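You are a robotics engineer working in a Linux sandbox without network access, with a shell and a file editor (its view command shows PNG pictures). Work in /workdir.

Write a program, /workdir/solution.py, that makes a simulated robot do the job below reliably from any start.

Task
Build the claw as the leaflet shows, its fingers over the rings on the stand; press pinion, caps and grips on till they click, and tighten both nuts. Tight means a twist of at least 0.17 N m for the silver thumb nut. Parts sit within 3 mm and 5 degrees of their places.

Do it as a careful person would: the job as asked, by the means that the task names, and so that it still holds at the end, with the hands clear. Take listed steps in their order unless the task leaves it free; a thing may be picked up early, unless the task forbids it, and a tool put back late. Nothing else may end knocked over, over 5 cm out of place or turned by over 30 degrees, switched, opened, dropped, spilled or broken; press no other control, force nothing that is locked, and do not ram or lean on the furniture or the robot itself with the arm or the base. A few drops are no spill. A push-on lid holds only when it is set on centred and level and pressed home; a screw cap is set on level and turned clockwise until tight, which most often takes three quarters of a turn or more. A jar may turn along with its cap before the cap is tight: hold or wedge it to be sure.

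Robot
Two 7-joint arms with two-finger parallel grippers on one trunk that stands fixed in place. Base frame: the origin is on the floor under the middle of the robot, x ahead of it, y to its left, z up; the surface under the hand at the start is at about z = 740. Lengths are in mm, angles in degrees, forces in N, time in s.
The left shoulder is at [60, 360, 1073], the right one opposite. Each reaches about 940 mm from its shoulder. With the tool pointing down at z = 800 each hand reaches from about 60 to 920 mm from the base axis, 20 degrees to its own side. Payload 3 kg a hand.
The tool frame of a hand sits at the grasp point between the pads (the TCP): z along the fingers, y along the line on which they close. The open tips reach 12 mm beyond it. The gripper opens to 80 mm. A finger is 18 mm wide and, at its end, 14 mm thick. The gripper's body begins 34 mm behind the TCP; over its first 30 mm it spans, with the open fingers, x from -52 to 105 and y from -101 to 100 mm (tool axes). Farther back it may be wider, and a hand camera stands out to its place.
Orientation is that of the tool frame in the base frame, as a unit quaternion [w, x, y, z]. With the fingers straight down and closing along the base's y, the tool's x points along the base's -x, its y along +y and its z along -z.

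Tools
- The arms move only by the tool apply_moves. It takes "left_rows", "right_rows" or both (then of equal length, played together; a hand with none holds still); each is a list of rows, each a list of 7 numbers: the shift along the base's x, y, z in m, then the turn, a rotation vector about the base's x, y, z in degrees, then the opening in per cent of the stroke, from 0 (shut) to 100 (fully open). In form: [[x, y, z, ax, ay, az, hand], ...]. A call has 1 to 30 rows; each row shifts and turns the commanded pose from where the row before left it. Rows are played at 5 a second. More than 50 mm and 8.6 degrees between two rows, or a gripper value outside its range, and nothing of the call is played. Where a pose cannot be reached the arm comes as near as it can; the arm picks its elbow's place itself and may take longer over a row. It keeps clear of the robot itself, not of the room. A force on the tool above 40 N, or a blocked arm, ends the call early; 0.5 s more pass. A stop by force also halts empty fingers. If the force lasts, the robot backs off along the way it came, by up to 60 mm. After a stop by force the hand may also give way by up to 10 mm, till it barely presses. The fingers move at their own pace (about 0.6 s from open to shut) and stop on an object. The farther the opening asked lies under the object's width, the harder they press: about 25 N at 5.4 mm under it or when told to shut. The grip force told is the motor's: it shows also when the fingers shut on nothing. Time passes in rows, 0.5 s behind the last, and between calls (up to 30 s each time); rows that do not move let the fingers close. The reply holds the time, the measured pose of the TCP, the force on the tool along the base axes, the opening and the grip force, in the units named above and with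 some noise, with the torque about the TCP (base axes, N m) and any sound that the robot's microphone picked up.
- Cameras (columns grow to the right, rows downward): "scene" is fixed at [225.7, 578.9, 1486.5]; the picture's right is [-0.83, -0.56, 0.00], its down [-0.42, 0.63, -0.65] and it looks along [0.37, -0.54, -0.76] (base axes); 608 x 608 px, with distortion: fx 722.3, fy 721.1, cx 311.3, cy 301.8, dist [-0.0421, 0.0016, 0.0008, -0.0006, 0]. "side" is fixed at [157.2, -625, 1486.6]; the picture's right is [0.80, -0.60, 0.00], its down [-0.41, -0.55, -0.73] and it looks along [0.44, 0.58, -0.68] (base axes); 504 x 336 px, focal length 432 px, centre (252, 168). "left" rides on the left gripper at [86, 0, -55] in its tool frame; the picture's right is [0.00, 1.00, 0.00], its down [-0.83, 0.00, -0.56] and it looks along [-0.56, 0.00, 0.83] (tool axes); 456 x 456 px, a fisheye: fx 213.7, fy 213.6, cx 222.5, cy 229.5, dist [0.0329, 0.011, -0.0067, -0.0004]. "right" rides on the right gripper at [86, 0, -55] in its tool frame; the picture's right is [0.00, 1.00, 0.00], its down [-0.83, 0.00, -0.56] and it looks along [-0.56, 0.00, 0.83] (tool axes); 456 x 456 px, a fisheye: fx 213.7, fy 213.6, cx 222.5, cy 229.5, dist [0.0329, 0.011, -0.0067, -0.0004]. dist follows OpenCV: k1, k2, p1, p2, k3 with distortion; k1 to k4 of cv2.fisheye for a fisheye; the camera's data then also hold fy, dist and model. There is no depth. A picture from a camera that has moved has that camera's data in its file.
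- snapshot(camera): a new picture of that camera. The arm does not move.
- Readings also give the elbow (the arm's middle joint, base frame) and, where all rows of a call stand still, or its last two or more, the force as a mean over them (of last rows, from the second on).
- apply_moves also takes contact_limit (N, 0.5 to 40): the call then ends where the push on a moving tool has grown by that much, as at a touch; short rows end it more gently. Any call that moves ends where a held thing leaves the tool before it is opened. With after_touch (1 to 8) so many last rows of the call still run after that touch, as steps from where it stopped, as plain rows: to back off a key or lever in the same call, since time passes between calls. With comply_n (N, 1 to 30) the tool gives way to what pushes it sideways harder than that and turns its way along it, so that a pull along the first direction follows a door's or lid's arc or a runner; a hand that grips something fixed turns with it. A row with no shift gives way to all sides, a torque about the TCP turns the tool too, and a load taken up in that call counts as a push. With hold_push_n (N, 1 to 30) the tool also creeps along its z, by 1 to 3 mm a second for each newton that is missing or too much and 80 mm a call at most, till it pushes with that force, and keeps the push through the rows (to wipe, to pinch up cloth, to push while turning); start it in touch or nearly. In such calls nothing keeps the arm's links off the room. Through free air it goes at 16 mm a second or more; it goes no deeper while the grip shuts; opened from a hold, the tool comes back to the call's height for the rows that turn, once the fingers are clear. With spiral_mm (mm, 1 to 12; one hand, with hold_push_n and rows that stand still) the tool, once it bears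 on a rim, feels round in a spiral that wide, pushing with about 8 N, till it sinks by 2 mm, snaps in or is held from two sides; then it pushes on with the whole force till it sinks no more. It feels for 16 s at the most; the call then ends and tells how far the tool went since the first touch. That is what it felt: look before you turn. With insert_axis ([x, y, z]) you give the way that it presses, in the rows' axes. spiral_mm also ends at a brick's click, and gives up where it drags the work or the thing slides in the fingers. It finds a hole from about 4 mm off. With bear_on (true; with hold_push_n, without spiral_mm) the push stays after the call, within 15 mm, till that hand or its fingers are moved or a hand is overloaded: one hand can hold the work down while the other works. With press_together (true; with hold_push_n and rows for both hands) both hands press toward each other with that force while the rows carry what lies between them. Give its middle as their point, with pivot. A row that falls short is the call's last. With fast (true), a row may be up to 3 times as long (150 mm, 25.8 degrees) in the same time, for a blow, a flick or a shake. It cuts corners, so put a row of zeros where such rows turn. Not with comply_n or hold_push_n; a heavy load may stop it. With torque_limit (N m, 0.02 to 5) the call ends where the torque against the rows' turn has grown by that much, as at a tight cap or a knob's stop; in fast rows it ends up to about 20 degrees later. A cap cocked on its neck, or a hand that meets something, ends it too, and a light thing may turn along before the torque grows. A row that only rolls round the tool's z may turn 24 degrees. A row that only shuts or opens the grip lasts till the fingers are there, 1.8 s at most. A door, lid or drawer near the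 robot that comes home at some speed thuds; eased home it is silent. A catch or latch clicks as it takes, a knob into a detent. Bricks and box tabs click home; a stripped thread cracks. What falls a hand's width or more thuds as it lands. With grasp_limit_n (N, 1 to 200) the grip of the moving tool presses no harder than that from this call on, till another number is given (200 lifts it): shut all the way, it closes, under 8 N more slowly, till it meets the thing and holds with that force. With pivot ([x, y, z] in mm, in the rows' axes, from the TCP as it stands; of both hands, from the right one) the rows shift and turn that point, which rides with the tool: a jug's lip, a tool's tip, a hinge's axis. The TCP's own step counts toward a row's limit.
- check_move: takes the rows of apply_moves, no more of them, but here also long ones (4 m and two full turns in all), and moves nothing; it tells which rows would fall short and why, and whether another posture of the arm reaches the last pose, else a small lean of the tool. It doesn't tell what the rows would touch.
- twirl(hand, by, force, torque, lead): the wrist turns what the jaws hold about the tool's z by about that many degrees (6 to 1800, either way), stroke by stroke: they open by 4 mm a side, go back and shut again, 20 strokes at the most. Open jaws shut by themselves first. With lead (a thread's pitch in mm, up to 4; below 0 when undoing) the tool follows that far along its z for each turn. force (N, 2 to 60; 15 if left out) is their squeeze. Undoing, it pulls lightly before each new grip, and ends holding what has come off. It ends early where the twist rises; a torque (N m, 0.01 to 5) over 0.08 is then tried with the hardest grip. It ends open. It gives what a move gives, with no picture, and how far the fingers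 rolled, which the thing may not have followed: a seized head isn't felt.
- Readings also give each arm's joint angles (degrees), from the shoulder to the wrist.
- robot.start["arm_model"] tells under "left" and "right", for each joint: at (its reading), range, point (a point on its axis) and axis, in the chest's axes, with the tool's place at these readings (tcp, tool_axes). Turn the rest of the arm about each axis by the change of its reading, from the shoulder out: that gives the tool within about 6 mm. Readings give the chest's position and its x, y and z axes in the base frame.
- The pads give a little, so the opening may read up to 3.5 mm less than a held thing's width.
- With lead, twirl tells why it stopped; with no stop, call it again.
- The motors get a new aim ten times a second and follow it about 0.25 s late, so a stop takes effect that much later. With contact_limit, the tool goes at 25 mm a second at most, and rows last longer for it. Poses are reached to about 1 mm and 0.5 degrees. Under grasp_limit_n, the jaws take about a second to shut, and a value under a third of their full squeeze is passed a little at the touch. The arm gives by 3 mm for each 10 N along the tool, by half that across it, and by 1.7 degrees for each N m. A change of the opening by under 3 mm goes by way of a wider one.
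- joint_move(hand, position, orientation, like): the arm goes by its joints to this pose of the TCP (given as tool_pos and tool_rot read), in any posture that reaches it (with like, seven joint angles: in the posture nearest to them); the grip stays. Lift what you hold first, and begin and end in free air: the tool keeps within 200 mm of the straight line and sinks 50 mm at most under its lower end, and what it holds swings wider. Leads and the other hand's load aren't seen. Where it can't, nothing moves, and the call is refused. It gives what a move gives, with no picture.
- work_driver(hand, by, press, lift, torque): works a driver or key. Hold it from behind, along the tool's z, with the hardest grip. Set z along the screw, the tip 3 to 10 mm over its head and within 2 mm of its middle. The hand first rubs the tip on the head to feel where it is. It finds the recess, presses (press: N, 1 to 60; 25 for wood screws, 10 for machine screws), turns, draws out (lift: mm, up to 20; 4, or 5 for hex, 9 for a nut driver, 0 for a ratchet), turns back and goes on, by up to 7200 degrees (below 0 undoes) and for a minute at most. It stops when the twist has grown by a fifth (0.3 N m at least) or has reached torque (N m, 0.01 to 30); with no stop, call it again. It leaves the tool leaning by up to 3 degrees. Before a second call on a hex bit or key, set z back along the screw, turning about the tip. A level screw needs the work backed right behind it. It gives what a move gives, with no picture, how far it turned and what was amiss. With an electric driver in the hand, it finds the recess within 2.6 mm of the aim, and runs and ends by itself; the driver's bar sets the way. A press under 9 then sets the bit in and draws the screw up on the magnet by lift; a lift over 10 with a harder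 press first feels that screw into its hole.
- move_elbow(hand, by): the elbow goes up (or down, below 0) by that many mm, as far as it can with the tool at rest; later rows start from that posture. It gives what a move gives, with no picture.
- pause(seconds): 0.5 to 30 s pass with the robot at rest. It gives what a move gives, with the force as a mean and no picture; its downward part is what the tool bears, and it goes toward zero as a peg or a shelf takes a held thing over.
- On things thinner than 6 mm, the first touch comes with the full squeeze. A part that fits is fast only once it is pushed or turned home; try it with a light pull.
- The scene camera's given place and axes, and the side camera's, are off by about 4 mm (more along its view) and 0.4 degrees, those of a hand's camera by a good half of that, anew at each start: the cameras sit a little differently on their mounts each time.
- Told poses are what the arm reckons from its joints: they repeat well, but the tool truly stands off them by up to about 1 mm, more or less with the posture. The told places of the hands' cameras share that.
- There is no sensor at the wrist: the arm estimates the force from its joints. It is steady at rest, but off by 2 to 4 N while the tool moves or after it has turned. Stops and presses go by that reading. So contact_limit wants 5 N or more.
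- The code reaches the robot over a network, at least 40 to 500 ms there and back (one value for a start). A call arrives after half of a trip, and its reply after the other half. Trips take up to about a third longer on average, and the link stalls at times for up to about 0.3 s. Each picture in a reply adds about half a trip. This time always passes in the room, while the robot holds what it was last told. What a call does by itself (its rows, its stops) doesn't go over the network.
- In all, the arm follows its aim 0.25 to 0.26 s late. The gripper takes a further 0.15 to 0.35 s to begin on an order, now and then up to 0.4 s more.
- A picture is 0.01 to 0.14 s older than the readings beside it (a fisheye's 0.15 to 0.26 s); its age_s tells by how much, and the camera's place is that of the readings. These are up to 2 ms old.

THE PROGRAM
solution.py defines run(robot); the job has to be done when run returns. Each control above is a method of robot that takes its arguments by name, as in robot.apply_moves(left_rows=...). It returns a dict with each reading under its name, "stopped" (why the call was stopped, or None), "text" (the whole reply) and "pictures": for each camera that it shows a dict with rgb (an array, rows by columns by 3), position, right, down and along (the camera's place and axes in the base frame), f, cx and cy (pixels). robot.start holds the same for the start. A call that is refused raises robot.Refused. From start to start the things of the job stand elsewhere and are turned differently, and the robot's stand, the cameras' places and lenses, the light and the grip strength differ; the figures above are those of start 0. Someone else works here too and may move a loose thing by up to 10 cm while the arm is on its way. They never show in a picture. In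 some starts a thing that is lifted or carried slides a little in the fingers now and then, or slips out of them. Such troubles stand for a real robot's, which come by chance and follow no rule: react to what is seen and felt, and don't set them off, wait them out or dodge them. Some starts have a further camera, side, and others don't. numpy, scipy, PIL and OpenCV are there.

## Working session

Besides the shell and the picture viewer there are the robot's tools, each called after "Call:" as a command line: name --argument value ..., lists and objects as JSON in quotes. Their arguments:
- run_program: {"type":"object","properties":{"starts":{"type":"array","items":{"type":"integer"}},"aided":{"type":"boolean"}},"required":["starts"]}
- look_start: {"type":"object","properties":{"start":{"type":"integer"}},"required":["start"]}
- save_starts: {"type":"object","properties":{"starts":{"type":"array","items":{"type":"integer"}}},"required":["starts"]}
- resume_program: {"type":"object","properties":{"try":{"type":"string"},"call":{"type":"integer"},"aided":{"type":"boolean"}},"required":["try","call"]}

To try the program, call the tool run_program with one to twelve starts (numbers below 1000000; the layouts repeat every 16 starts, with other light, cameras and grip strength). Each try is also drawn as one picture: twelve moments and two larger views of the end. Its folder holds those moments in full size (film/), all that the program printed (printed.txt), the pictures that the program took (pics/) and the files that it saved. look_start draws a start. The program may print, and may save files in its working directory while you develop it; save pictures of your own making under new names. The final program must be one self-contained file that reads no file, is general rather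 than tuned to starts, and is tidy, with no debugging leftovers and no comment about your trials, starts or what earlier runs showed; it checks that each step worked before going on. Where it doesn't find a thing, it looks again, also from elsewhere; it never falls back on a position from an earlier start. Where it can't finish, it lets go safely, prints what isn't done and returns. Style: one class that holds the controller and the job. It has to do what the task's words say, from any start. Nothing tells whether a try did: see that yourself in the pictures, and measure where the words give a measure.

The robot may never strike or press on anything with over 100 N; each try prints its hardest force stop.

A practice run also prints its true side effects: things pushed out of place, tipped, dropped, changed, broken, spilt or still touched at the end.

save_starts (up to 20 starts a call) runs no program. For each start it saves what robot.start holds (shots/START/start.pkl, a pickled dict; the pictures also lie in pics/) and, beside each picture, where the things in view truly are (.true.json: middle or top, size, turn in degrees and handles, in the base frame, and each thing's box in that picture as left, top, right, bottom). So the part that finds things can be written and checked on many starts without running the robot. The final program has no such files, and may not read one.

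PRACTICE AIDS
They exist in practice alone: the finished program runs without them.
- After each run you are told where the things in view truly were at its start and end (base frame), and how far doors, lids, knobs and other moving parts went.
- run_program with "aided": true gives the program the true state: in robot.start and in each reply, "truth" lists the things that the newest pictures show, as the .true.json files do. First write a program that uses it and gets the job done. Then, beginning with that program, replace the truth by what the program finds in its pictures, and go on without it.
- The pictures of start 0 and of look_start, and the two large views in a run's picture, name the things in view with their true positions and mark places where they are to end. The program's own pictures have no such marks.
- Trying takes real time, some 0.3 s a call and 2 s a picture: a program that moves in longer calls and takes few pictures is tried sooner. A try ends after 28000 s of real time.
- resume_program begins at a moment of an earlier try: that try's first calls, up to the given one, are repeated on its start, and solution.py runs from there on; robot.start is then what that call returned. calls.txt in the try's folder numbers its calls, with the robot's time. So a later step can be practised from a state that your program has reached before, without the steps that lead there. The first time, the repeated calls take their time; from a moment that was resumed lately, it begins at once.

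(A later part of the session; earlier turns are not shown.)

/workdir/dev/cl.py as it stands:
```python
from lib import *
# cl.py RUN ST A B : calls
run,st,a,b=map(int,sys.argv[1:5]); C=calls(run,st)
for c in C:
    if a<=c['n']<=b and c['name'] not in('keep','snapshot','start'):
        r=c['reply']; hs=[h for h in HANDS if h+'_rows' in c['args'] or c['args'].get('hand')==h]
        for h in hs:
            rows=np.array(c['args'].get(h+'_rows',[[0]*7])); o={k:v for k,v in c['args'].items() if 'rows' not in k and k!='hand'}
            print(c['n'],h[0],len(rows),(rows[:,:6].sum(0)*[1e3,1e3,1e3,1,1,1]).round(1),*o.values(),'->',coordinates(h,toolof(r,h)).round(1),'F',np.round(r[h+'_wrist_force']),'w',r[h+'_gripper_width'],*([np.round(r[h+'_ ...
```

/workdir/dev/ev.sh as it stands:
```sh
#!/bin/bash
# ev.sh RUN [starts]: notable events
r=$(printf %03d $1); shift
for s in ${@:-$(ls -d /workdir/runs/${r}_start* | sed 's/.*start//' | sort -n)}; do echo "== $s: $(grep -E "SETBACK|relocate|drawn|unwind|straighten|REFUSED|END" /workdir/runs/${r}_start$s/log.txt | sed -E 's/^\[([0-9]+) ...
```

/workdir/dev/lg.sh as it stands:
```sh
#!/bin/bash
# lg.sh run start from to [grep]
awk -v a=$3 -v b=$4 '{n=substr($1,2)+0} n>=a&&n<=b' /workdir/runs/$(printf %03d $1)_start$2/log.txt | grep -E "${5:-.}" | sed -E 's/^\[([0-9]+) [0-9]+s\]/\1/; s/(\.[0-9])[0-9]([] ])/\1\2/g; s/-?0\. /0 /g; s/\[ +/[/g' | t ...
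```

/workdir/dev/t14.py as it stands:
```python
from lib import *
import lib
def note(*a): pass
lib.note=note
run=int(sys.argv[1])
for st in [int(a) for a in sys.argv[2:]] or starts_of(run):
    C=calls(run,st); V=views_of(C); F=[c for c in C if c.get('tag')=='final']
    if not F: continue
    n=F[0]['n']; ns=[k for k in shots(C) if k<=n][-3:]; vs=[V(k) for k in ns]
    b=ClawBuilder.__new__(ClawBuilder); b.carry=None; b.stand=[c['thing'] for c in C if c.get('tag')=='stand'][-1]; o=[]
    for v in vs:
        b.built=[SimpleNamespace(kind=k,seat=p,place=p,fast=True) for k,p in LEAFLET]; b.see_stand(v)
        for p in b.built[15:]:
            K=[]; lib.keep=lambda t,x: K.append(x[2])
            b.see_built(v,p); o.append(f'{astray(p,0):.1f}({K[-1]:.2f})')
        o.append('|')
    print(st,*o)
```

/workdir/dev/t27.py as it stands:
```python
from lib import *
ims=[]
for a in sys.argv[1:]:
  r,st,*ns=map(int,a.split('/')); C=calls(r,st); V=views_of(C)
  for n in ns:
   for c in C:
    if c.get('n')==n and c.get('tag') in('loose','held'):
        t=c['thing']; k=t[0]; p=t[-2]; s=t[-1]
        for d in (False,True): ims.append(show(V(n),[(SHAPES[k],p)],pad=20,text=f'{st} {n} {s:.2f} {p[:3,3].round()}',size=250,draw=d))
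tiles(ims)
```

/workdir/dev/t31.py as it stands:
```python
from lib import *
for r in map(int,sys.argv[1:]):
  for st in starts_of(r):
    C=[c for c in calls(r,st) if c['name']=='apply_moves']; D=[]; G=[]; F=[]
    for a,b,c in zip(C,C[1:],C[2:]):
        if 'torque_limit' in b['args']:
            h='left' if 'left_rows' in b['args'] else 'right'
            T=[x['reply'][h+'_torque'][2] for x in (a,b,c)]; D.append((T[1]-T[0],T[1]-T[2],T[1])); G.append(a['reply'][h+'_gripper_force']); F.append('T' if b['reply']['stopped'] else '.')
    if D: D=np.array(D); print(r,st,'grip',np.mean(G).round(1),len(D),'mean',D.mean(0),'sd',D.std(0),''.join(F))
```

```bash
cd /workdir/dev; cp -r ../src src_v5; ./ev.sh 21; python t31.py 21; python t14.py 21
```

```text
== 80: 484 straighten grip 1.69 0;489 END True;
== 81: 325 relocate inf;334 !stopped in row 9 (left hand): the held thing left the tool; the c;352 straighten link 0.87 -0.51;383 straighten left finger -2.13 0;515 straighten cap 1.67 0;520 END True;
== 83: 45 !servo is not where it was seen;350 relocate inf;397 relocate inf;426 !cap lies otherwise than it seemed;494 END True;
== 85: 256 relocate inf;335 relocate inf;365 relocate inf;502 straighten grip -0.8 0;507 END True;
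== 87: 277 relocate inf;501 straighten cap -2.71 0;506 END True;
== 88: 95 !pinion is not where it was seen;339 straighten arm -1.79 0;359 relocate inf;388 relocate 25.96;467 relocate 24.89;527 END True;
== 89: 63 !arm is not where it was seen;152 relocate inf;169 drawn;371 straighten link -2.39 -0.39;392 relocate inf;539 straighten cap -1.98 0;548 straighten grip 2.47 0;553 END True;
== 91: 142 relocate inf;147 drawn;190 !spacer has shifted in the jaws;193 !stopped in row 12 (right hand): the held thing left the tool; the;410 relocate 31.22;528 straighten grip 1.47 0;534 END True;
== 93: 195 relocate inf;492 END True;
== 94: 103 relocate inf;165 relocate inf;181 drawn;373 straighten link 2.93 1.29;431 !cap lies otherwise than it seemed;465 relocate inf;477 relocate inf;492 !cap lies otherwise than it seemed;493 relocate inf;506 !cap lies otherwise than it seemed;507 relocate inf;520 relocate inf;522 !cap lies otherwise than it seemed;523 relocate inf;529 !cap lies otherwise than it seemed;584 END True;
21 80 grip 28.0 15 mean [ 0.02 -0.    0.02] sd [0.11 0.11 0.07] .T.....TT..TT.T
21 81 grip 37.0 12 mean [ 0.01 -0.01 -0.01] sd [0.16 0.17 0.12] ....TTT..TTT
21 83 grip 37.1 13 mean [-0.02 -0.   -0.01] sd [0.13 0.1  0.09] ..TT...T..TTT
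21 85 grip 39.9 12 mean [-0.01  0.    0.01] sd [0.1  0.09 0.11] .T.TTT....TT
21 87 grip 31.0 18 mean [ 0.   -0.01  0.01] sd [0.12 0.11 0.08] .....T.T.T....T.TT
21 88 grip 34.0 14 mean [-0.04 -0.   -0.01] sd [0.14 0.14 0.11] ....T.TT.T..TT
21 89 grip 37.0 11 mean [-0.03 -0.01 -0.06] sd [0.15 0.17 0.11] .TTT.TT...T
21 91 grip 42.0 11 mean [-0.03  0.01 -0.03] sd [0.15 0.16 0.13] ...TTT..TTT
21 93 grip 29.9 15 mean [0.01 0.04 0.05] sd [0.23 0.15 0.13] ...TT.T.....TTT
21 94 grip 34.9 14 mean [0.   0.02 0.03] sd [0.11 0.09 0.08] ...TT.T...T.TT
80 0.5(0.74) 0.4(0.69) 0.8(0.73) 0.5(0.78) | 0.4(0.77) 0.4(0.70) 0.3(0.77) 0.4(0.68) | 0.3(0.73) 0.2(0.59) 0.4(0.80) 0.4(0.66) |
81 0.5(0.72) 0.2(0.71) 0.9(0.74) 1.1(0.64) | 1.0(0.73) 0.3(0.63) 1.1(0.78) 1.3(0.75) | 1.1(0.64) 0.5(0.45) 1.3(0.74) 1.6(0.72) |
83 0.4(0.72) 0.9(0.74) 0.7(0.68) 0.8(0.82) | 0.5(0.75) 0.6(0.56) 0.8(0.83) 1.2(0.68) | 0.5(0.70) 0.7(0.53) 1.0(0.80) 1.3(0.77) |
85 0.7(0.71) 0.4(0.65) 0.6(0.59) 0.4(0.67) | 0.4(0.60) 0.7(0.62) 0.3(0.72) 0.2(0.60) | 0.7(0.45) 0.5(0.53) 0.6(0.67) 0.4(0.72) |
87 1.6(0.71) 0.6(0.70) 0.8(0.71) 0.8(0.74) | 1.3(0.64) 0.7(0.64) 1.1(0.78) 0.6(0.66) | 0.8(0.51) 1.1(0.55) 0.9(0.74) 0.5(0.75) |
88 1.1(0.69) 1.0(0.68) 0.4(0.77) 1.1(0.81) | 0.8(0.62) 1.4(0.66) 0.4(0.82) 1.3(0.82) | 0.5(0.61) 1.9(0.47) 0.5(0.78) 1.7(0.80) |
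89 0.2(0.76) 1.0(0.71) 0.7(0.76) 1.2(0.79) | 0.6(0.76) 1.3(0.67) 1.2(0.64) 1.4(0.76) | 0.5(0.78) 0.8(0.53) 1.0(0.79) 0.8(0.69) |
91 0.4(0.70) 0.3(0.69) 1.3(0.73) 0.6(0.70) | 0.4(0.63) 0.3(0.70) 1.3(0.73) 0.6(0.69) | 1.2(0.53) 1.3(0.56) 1.2(0.55) 0.4(0.72) |
93 1.0(0.67) 0.4(0.64) 1.3(0.73) 0.3(0.70) | 0.6(0.64) 1.0(0.60) 1.7(0.77) 0.3(0.61) | 0.9(0.44) 1.0(0.52) 1.4(0.62) 0.4(0.72) |
94 0.8(0.72) 1.4(0.65) 0.8(0.70) 0.7(0.69) | 1.4(0.57) 0.8(0.64) 0.7(0.71) 0.8(0.72) | 0.1(0.44) 0.5(0.58) 1.3(0.65) 0.6(0.72) |
```

View /workdir/runs/021_start94/film.png

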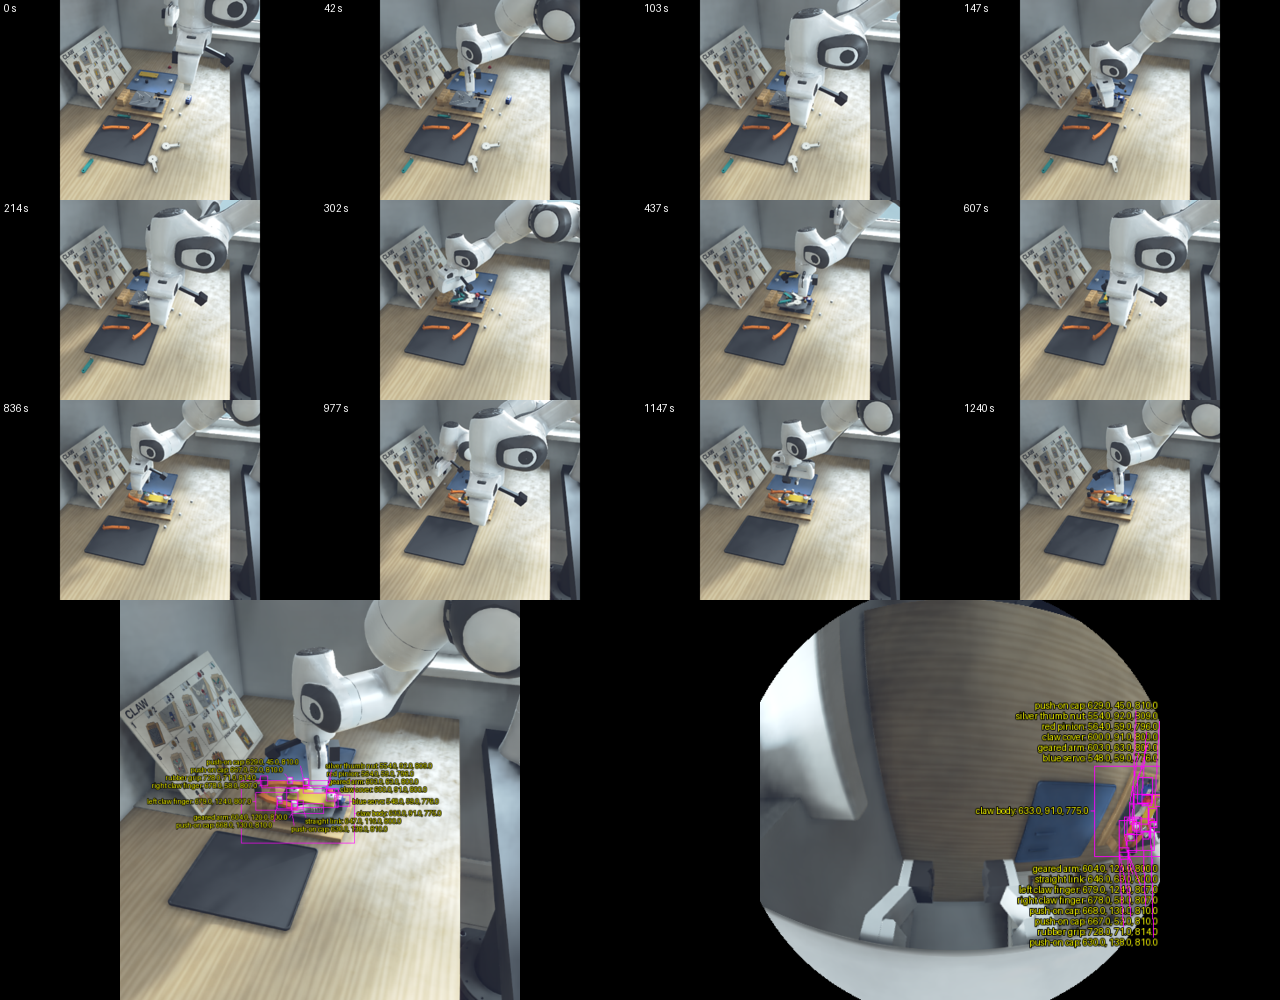

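```bash
cd /workdir/dev; R="=====|pick|put|found|loose|shut|SETB|held|STOP"; ./lg.sh 21 81 325 345 "$R"; echo; ./lg.sh 21 91 180 215 "$R"; echo; ./lg.sh 21 94 428 545 "$R"; ./lg.sh 21 83 423 432 "$R"
```

```text
325 ===== 11 left finger
325 pick left finger left cost 14.3 at [698. 295. 744.] grasp [50 -9.4 16.8] tool [0 0 7.] open 10 -14
328 loose [0.6 0.2 0 0 0 0.0] 0.6 0.63
330 loose [0.3 0.2 0 0 0 -0.0] 0.5 0.58
332 shut [-0.7 -0.3 0.0 -0.1 0.3 0.2] w 12.9
334 STOPPED stopped in row 9 (left hand): the held thing left the tool; the commanded pose is now the measured one
334 SETBACK stopped in row 9 (left hand): the held thing left the tool; the commanded pose is now the measured one
343 found left finger [634. 212. 752.] 0.6 0.6 lean 2.35
343 ===== 11 left finger

183 loose [0.8 -0.2 0 0 0 0 ] 0.8 0.72
185 loose [0.8 0.1 0 0 0 0 ] 0.6 0.57
187 shut [-0.6 -0.5 0.1 -0.0 -0.2 0.2] w 10.0
190 held [0 0.0 0.1 0.0 0.0 0 ] 0.1 w 10.0
190 SETBACK the spacer has shifted in the jaws
193 STOPPED stopped in row 12 (right hand): the held thing left the tool; the commanded pose is now the measured one
193 SETBACK stopped in row 12 (right hand): the held thing left the tool; the commanded pose is now the measured one
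202 found spacer [538. -4. 745.] 0.7 0.7 lean 0.0
202 ===== 7 spacer
205 pick spacer left cost 2.1 at [538. -4. 740.] grasp [0 0 16.7] tool [0 0 -24.] open 10 10
207 loose [0.3 0.2 0 0 0 0 ] 0.6 0.57
209 loose [0.5 0.1 0 0 0 0 ] 0.5 0.53
211 shut [0.0 -0.2 -0.2 -0.0 -0.1 -0.0] w 10.4
214 held [-0.0 0.0 -0.1 0 -0.0 0 ] 0.7 w 10.4

431 loose [-5.1 0.7 6.4 4.1 89.9 -4.1] 0.7 0.59
431 SETBACK the cap lies otherwise than it seemed
432 ===== 14 cap
432 pick cap left cost 1.2 at [477. 111. 740.] grasp [0 0 14.5] tool [0 0 -36.] open 10 10
435 loose [1.0 0.5 0 0 0 0 ] 0.5 0.58
437 loose [0.4 0.2 0 0 0 0 ] 0.6 0.63
439 shut [0.3 -0.0 0.5 0.2 -0.2 -0.1] w 12.0
442 held [-0.0 0.0 -0.2 0.0 0.0 0 ] 0.4 w 11.7
449 ===== 15 cap
449 pick cap left cost 2.3 at [440 0 740.] grasp [0 0 14.5] tool [0 0 -84.] open 10 10
451 loose [-0.2 -0.6 0 0 0 0 ] 0.3 0.39
453 loose [0.3 0.4 0 0 0 0 ] 0.4 0.45
455 shut [-0.2 0.2 0.2 -0.0 -0.4 0 ] w 12.0
458 held [-0.0 0.2 -0.2 0.0 0 0 ] 0.3 w 12.0
465 ===== 16 cap
465 pick cap right cost 82.1 at [820 -62. 746.] grasp [-8.7 0 7. ] tool [-1. -15. -5.] open 10 -13
468 loose [0 -0.3 -0.0 -0.0 0 0 ] 0.7 0.56
470 loose [0 0.4 0.0 0.4 0 0 ] 0.7 0.57
472 shut [-0.5 -0.0 -0.0 -0.2 -0.0 0.3] w 11.7
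475 put down [444. -56. 746.] lean 90.0 above 0.4
477 pick cap left cost 53.5 at [444. -56. 746.] grasp [-11.9 0 7. ] tool [-29. 8. -105.] open 10 -13
481 loose [0 -1.2 -0.0 -0.1 0 0 ] 0.5 0.36
483 loose [0 0.2 -0.3 0.9 0 0 ] 0.5 0.27
485 shut [-0.3 -0.0 -0.5 0.1 -0.3 0.1] w 12.0
488 put down [410 -16. 746.] lean 12.5 above 0.45
490 pick cap left cost 0.9 at [410 -15. 740.] grasp [0 0 14.5] tool [0 0 -93.] open 10 10
492 loose [-8.6 7.0 6.4 27.6 86.8 -27.6] 0.4 0.34
492 SETBACK the cap lies otherwise than it seemed
493 ===== 16 cap
493 pick cap left cost 61.7 at [401. -22. 746.] grasp [-9.2 0 7. ] tool [-13. 15. -140.] open 10 -13
495 loose [0 -0.6 0.5 -0.1 0 0 ] 0.5 0.28
497 loose [0 -0.0 -0.0 0.2 0 0 ] 0.5 0.0
499 shut [0.1 0.0 -0.3 0.1 -0.2 0.1] w 11.7
502 put down [409. -17. 746.] lean 22.5 above -0.05
504 pick cap left cost 0.9 at [410 -15. 740.] grasp [0 0 14.5] tool [0 0 -93.] open 10 10
506 loose [-7.2 -0.3 11.9 -171.0 -55.9 0 ] 0.5 0.44
506 SETBACK the cap lies otherwise than it seemed
507 ===== 16 cap
507 pick cap right cost 177.4 at [408. -22. 752.] grasp [0 0 -6.5] tool [30 -5. 81.] open 10 -13
510 loose [0.5 -0.2 0 0 0 0 ] 0.6 0.26
512 loose [0.5 0.6 0 0 0 0 ] 0.5 0.33
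514 shut [-0.1 0.1 -0.3 0.1 -0.1 0.4] w 11.7
518 put down [445. -44. 754.] lean 102.5 above -0.31
520 pick cap right cost 53.5 at [445. -44. 746.] grasp [-11.9 0 7. ] tool [30 0 90.] open 10 -13
522 loose [0 5.4 -4.4 93.1 0 0 ] 0.5 0.37
522 SETBACK the cap lies otherwise than it seemed
523 ===== 16 cap
523 pick cap left cost 54.4 at [450 -40 746.] grasp [-11.9 0 7. ] tool [-2. -30 -3.] open 10 -13
527 loose [0 -2.7 0.7 -0.1 0 0 ] 0.5 0.47
529 loose [6.4 -0.1 3.6 -24.2 -87.6 24.2] 0.6 0.61
529 SETBACK the cap lies otherwise than it seemed
530 ===== 16 cap
530 pick cap left cost 0.9 at [446. -37. 740.] grasp [0 0 14.5] tool [0 0 -92.] open 10 10
533 loose [0.7 -0.1 0 0 0 0 ] 0.4 0.47
535 loose [-0.1 0.0 0 0 0 0 ] 0.5 0.49
537 shut [-0.1 -0.1 0.5 -0.1 0 0.0] w 11.7
540 held [-0.1 0.2 -0.7 0.0 0 0 ] 0.5 w 11.7
424 ===== 15 cap
424 pick cap right cost 0.9 at [730 -208. 744.] grasp [0 0 14.5] tool [0 0 60.] open 10 10
426 loose [2.2 3. 0 0 0 0 ] 0.6 0.63
426 SETBACK the cap lies otherwise than it seemed
427 ===== 15 cap
427 pick cap right cost 1.0 at [515. -293. 740.] grasp [0 0 14.5] tool [0 0 48.] open 10 10
429 loose [0.4 0.4 0 0 0 0 ] 0.5 0.55
431 loose [0.3 0.1 0 0 0 0 ] 0.7 0.76
```

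```bash
cd /workdir/dev; python t27.py 21/94/483/492/497/506/512/522/527/529 21/91/190; python cl.py 21 94 486 491;  python cl.py 21 94 500 505
```

```text
486 l 4 [ 0.  0. 25.  0. -0.  0.] -> [ 446.5  -49.1  783.   -28.5    8.1 -105.7] F [ 1. -0.  0.] w 12.0  
487 l 19 [-39.3  23.7  12.7  74.3 -20.5   0.5] -> [ 408.1  -25.7  795.4   45.8  -12.  -105.1] F [ 1. -4.  2.] w 12.0  
488 l 10 [ -0.9   0.3 -39.7   0.1  -0.3  -0. ] 14 -> [ 406.6  -25.3  756.1   45.9  -12.5 -105. ] F [-1.  0. -1.] w 12.0  
489 l 2 [0. 0. 0. 0. 0. 0.] 200 -> [ 406.6  -25.4  756.1   45.9  -12.5 -104.9] F [-1.  0. -2.] w 22.8  
490 l 9 [ 0.  0. 45. -0.  0.  0.] -> [ 407.1  -25.3  800.9   45.9  -12.5 -105. ] F [ 1. -2. -2.] w 22.8  
491 l 15 [  2.9  10.3  18.8 -47.1   8.   10.7] -> [409.6 -14.4 819.6   0.2  -0.  -93.3] F [-0.  4. -3.] w 22.8  
500 l 4 [ 0.  0. 25.  0. -0.  0.] -> [ 406.9  -17.2  780.5  -12.7   15.1 -140.3] F [-0. -2.  2.] w 11.7  
501 l 19 [  1.1  -5.4  15.2  59.5 -36.6  27.4] -> [ 407.6  -21.6  795.8   45.8  -12.3 -105.2] F [ 2. -6.  4.] w 11.7  
502 l 11 [  0.4  -1.  -40.1   0.   -0.1   0.1] 14 -> [ 408.   -22.9  755.6   45.8  -11.9 -104.7] F [-2.  0.  1.] w 11.7  
503 l 2 [0. 0. 0. 0. 0. 0.] 200 -> [ 407.9  -22.9  755.7   45.8  -11.9 -104.7] F [-2.  0.  1.] w 22.8  
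504 l 9 [ 0.  0. 45. -0.  0.  0.] -> [ 408.   -22.6  799.9   45.8  -11.9 -104.7] F [ 0. -1. -1.] w 22.8  
505 l 15 [  2.    7.6  19.8 -47.    7.5  10.5] -> [409.7 -15.3 820.2   0.1  -0.2 -93. ] F [-2.  4. -1.] w 22.8  
```

View /workdir/v/a.png

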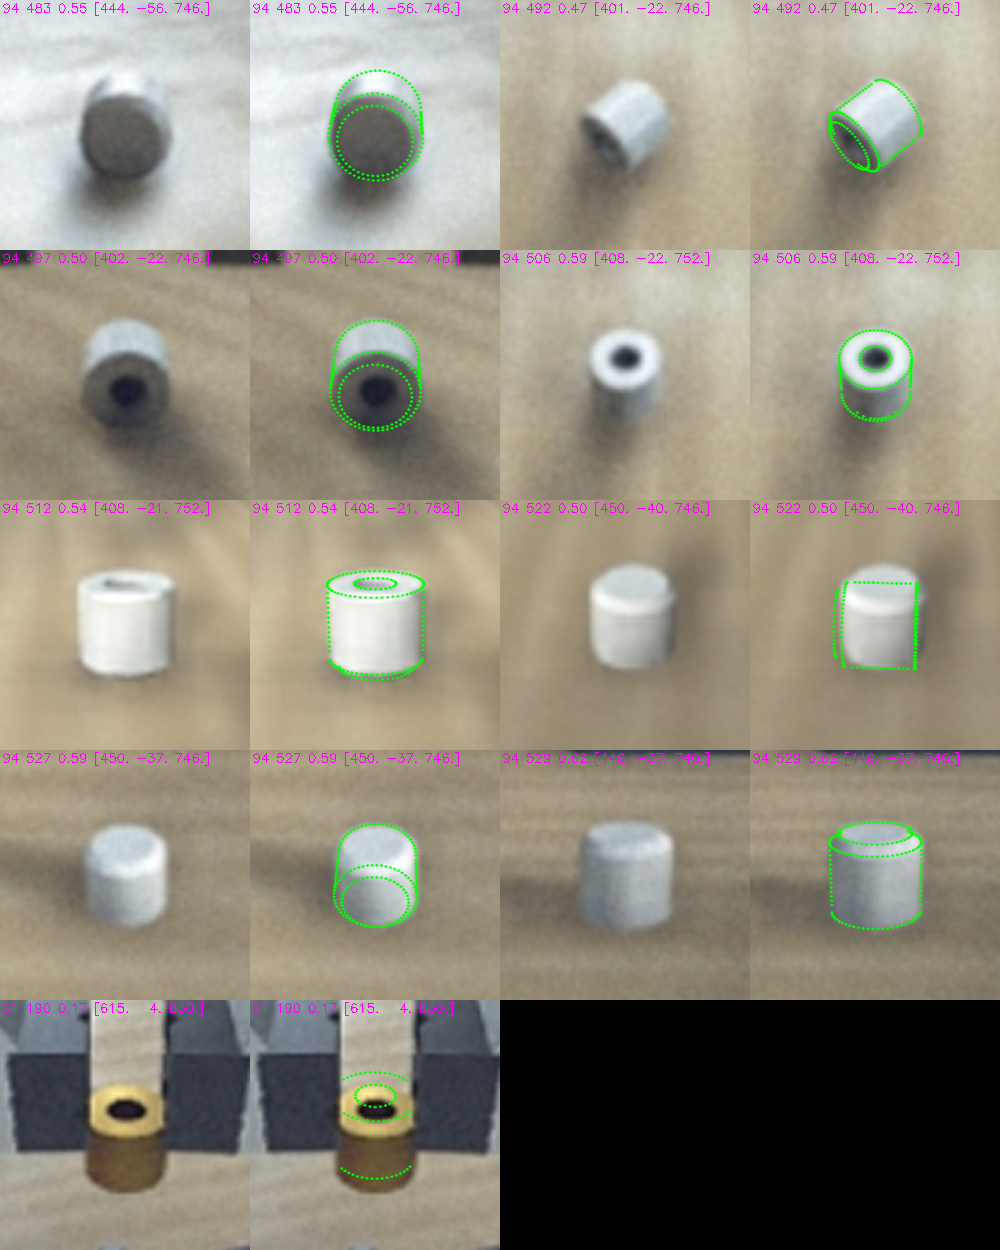

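```bash
cd /workdir && wc -l src/*.py && cat dev/build.py
```

```text
   231 src/a_geometry.py
   173 src/b_kit.py
   224 src/c_vision.py
   346 src/d_table.py
   236 src/e_robot.py
   749 src/f_job.py
  1959 total
import sys,glob
s=''.join(open(f).read() for f in sorted(glob.glob('/workdir/src/*.py')))
if sys.argv[1:]==['final']:
    import re
    s=''.join(l for l in s.splitlines(True) if not re.match(r'\s*(note|keep)\(',l))
else:
    for f in sys.argv[1:]: s+='\n'+open(f'/workdir/dev/{f}.py').read()
    s+=open('/workdir/dev/wrap.py').read()
open('/workdir/solution.py','w').write(s.rstrip()+'\n'); compile(s,'solution.py','exec'); print(len(s.splitlines()),'lines')
```

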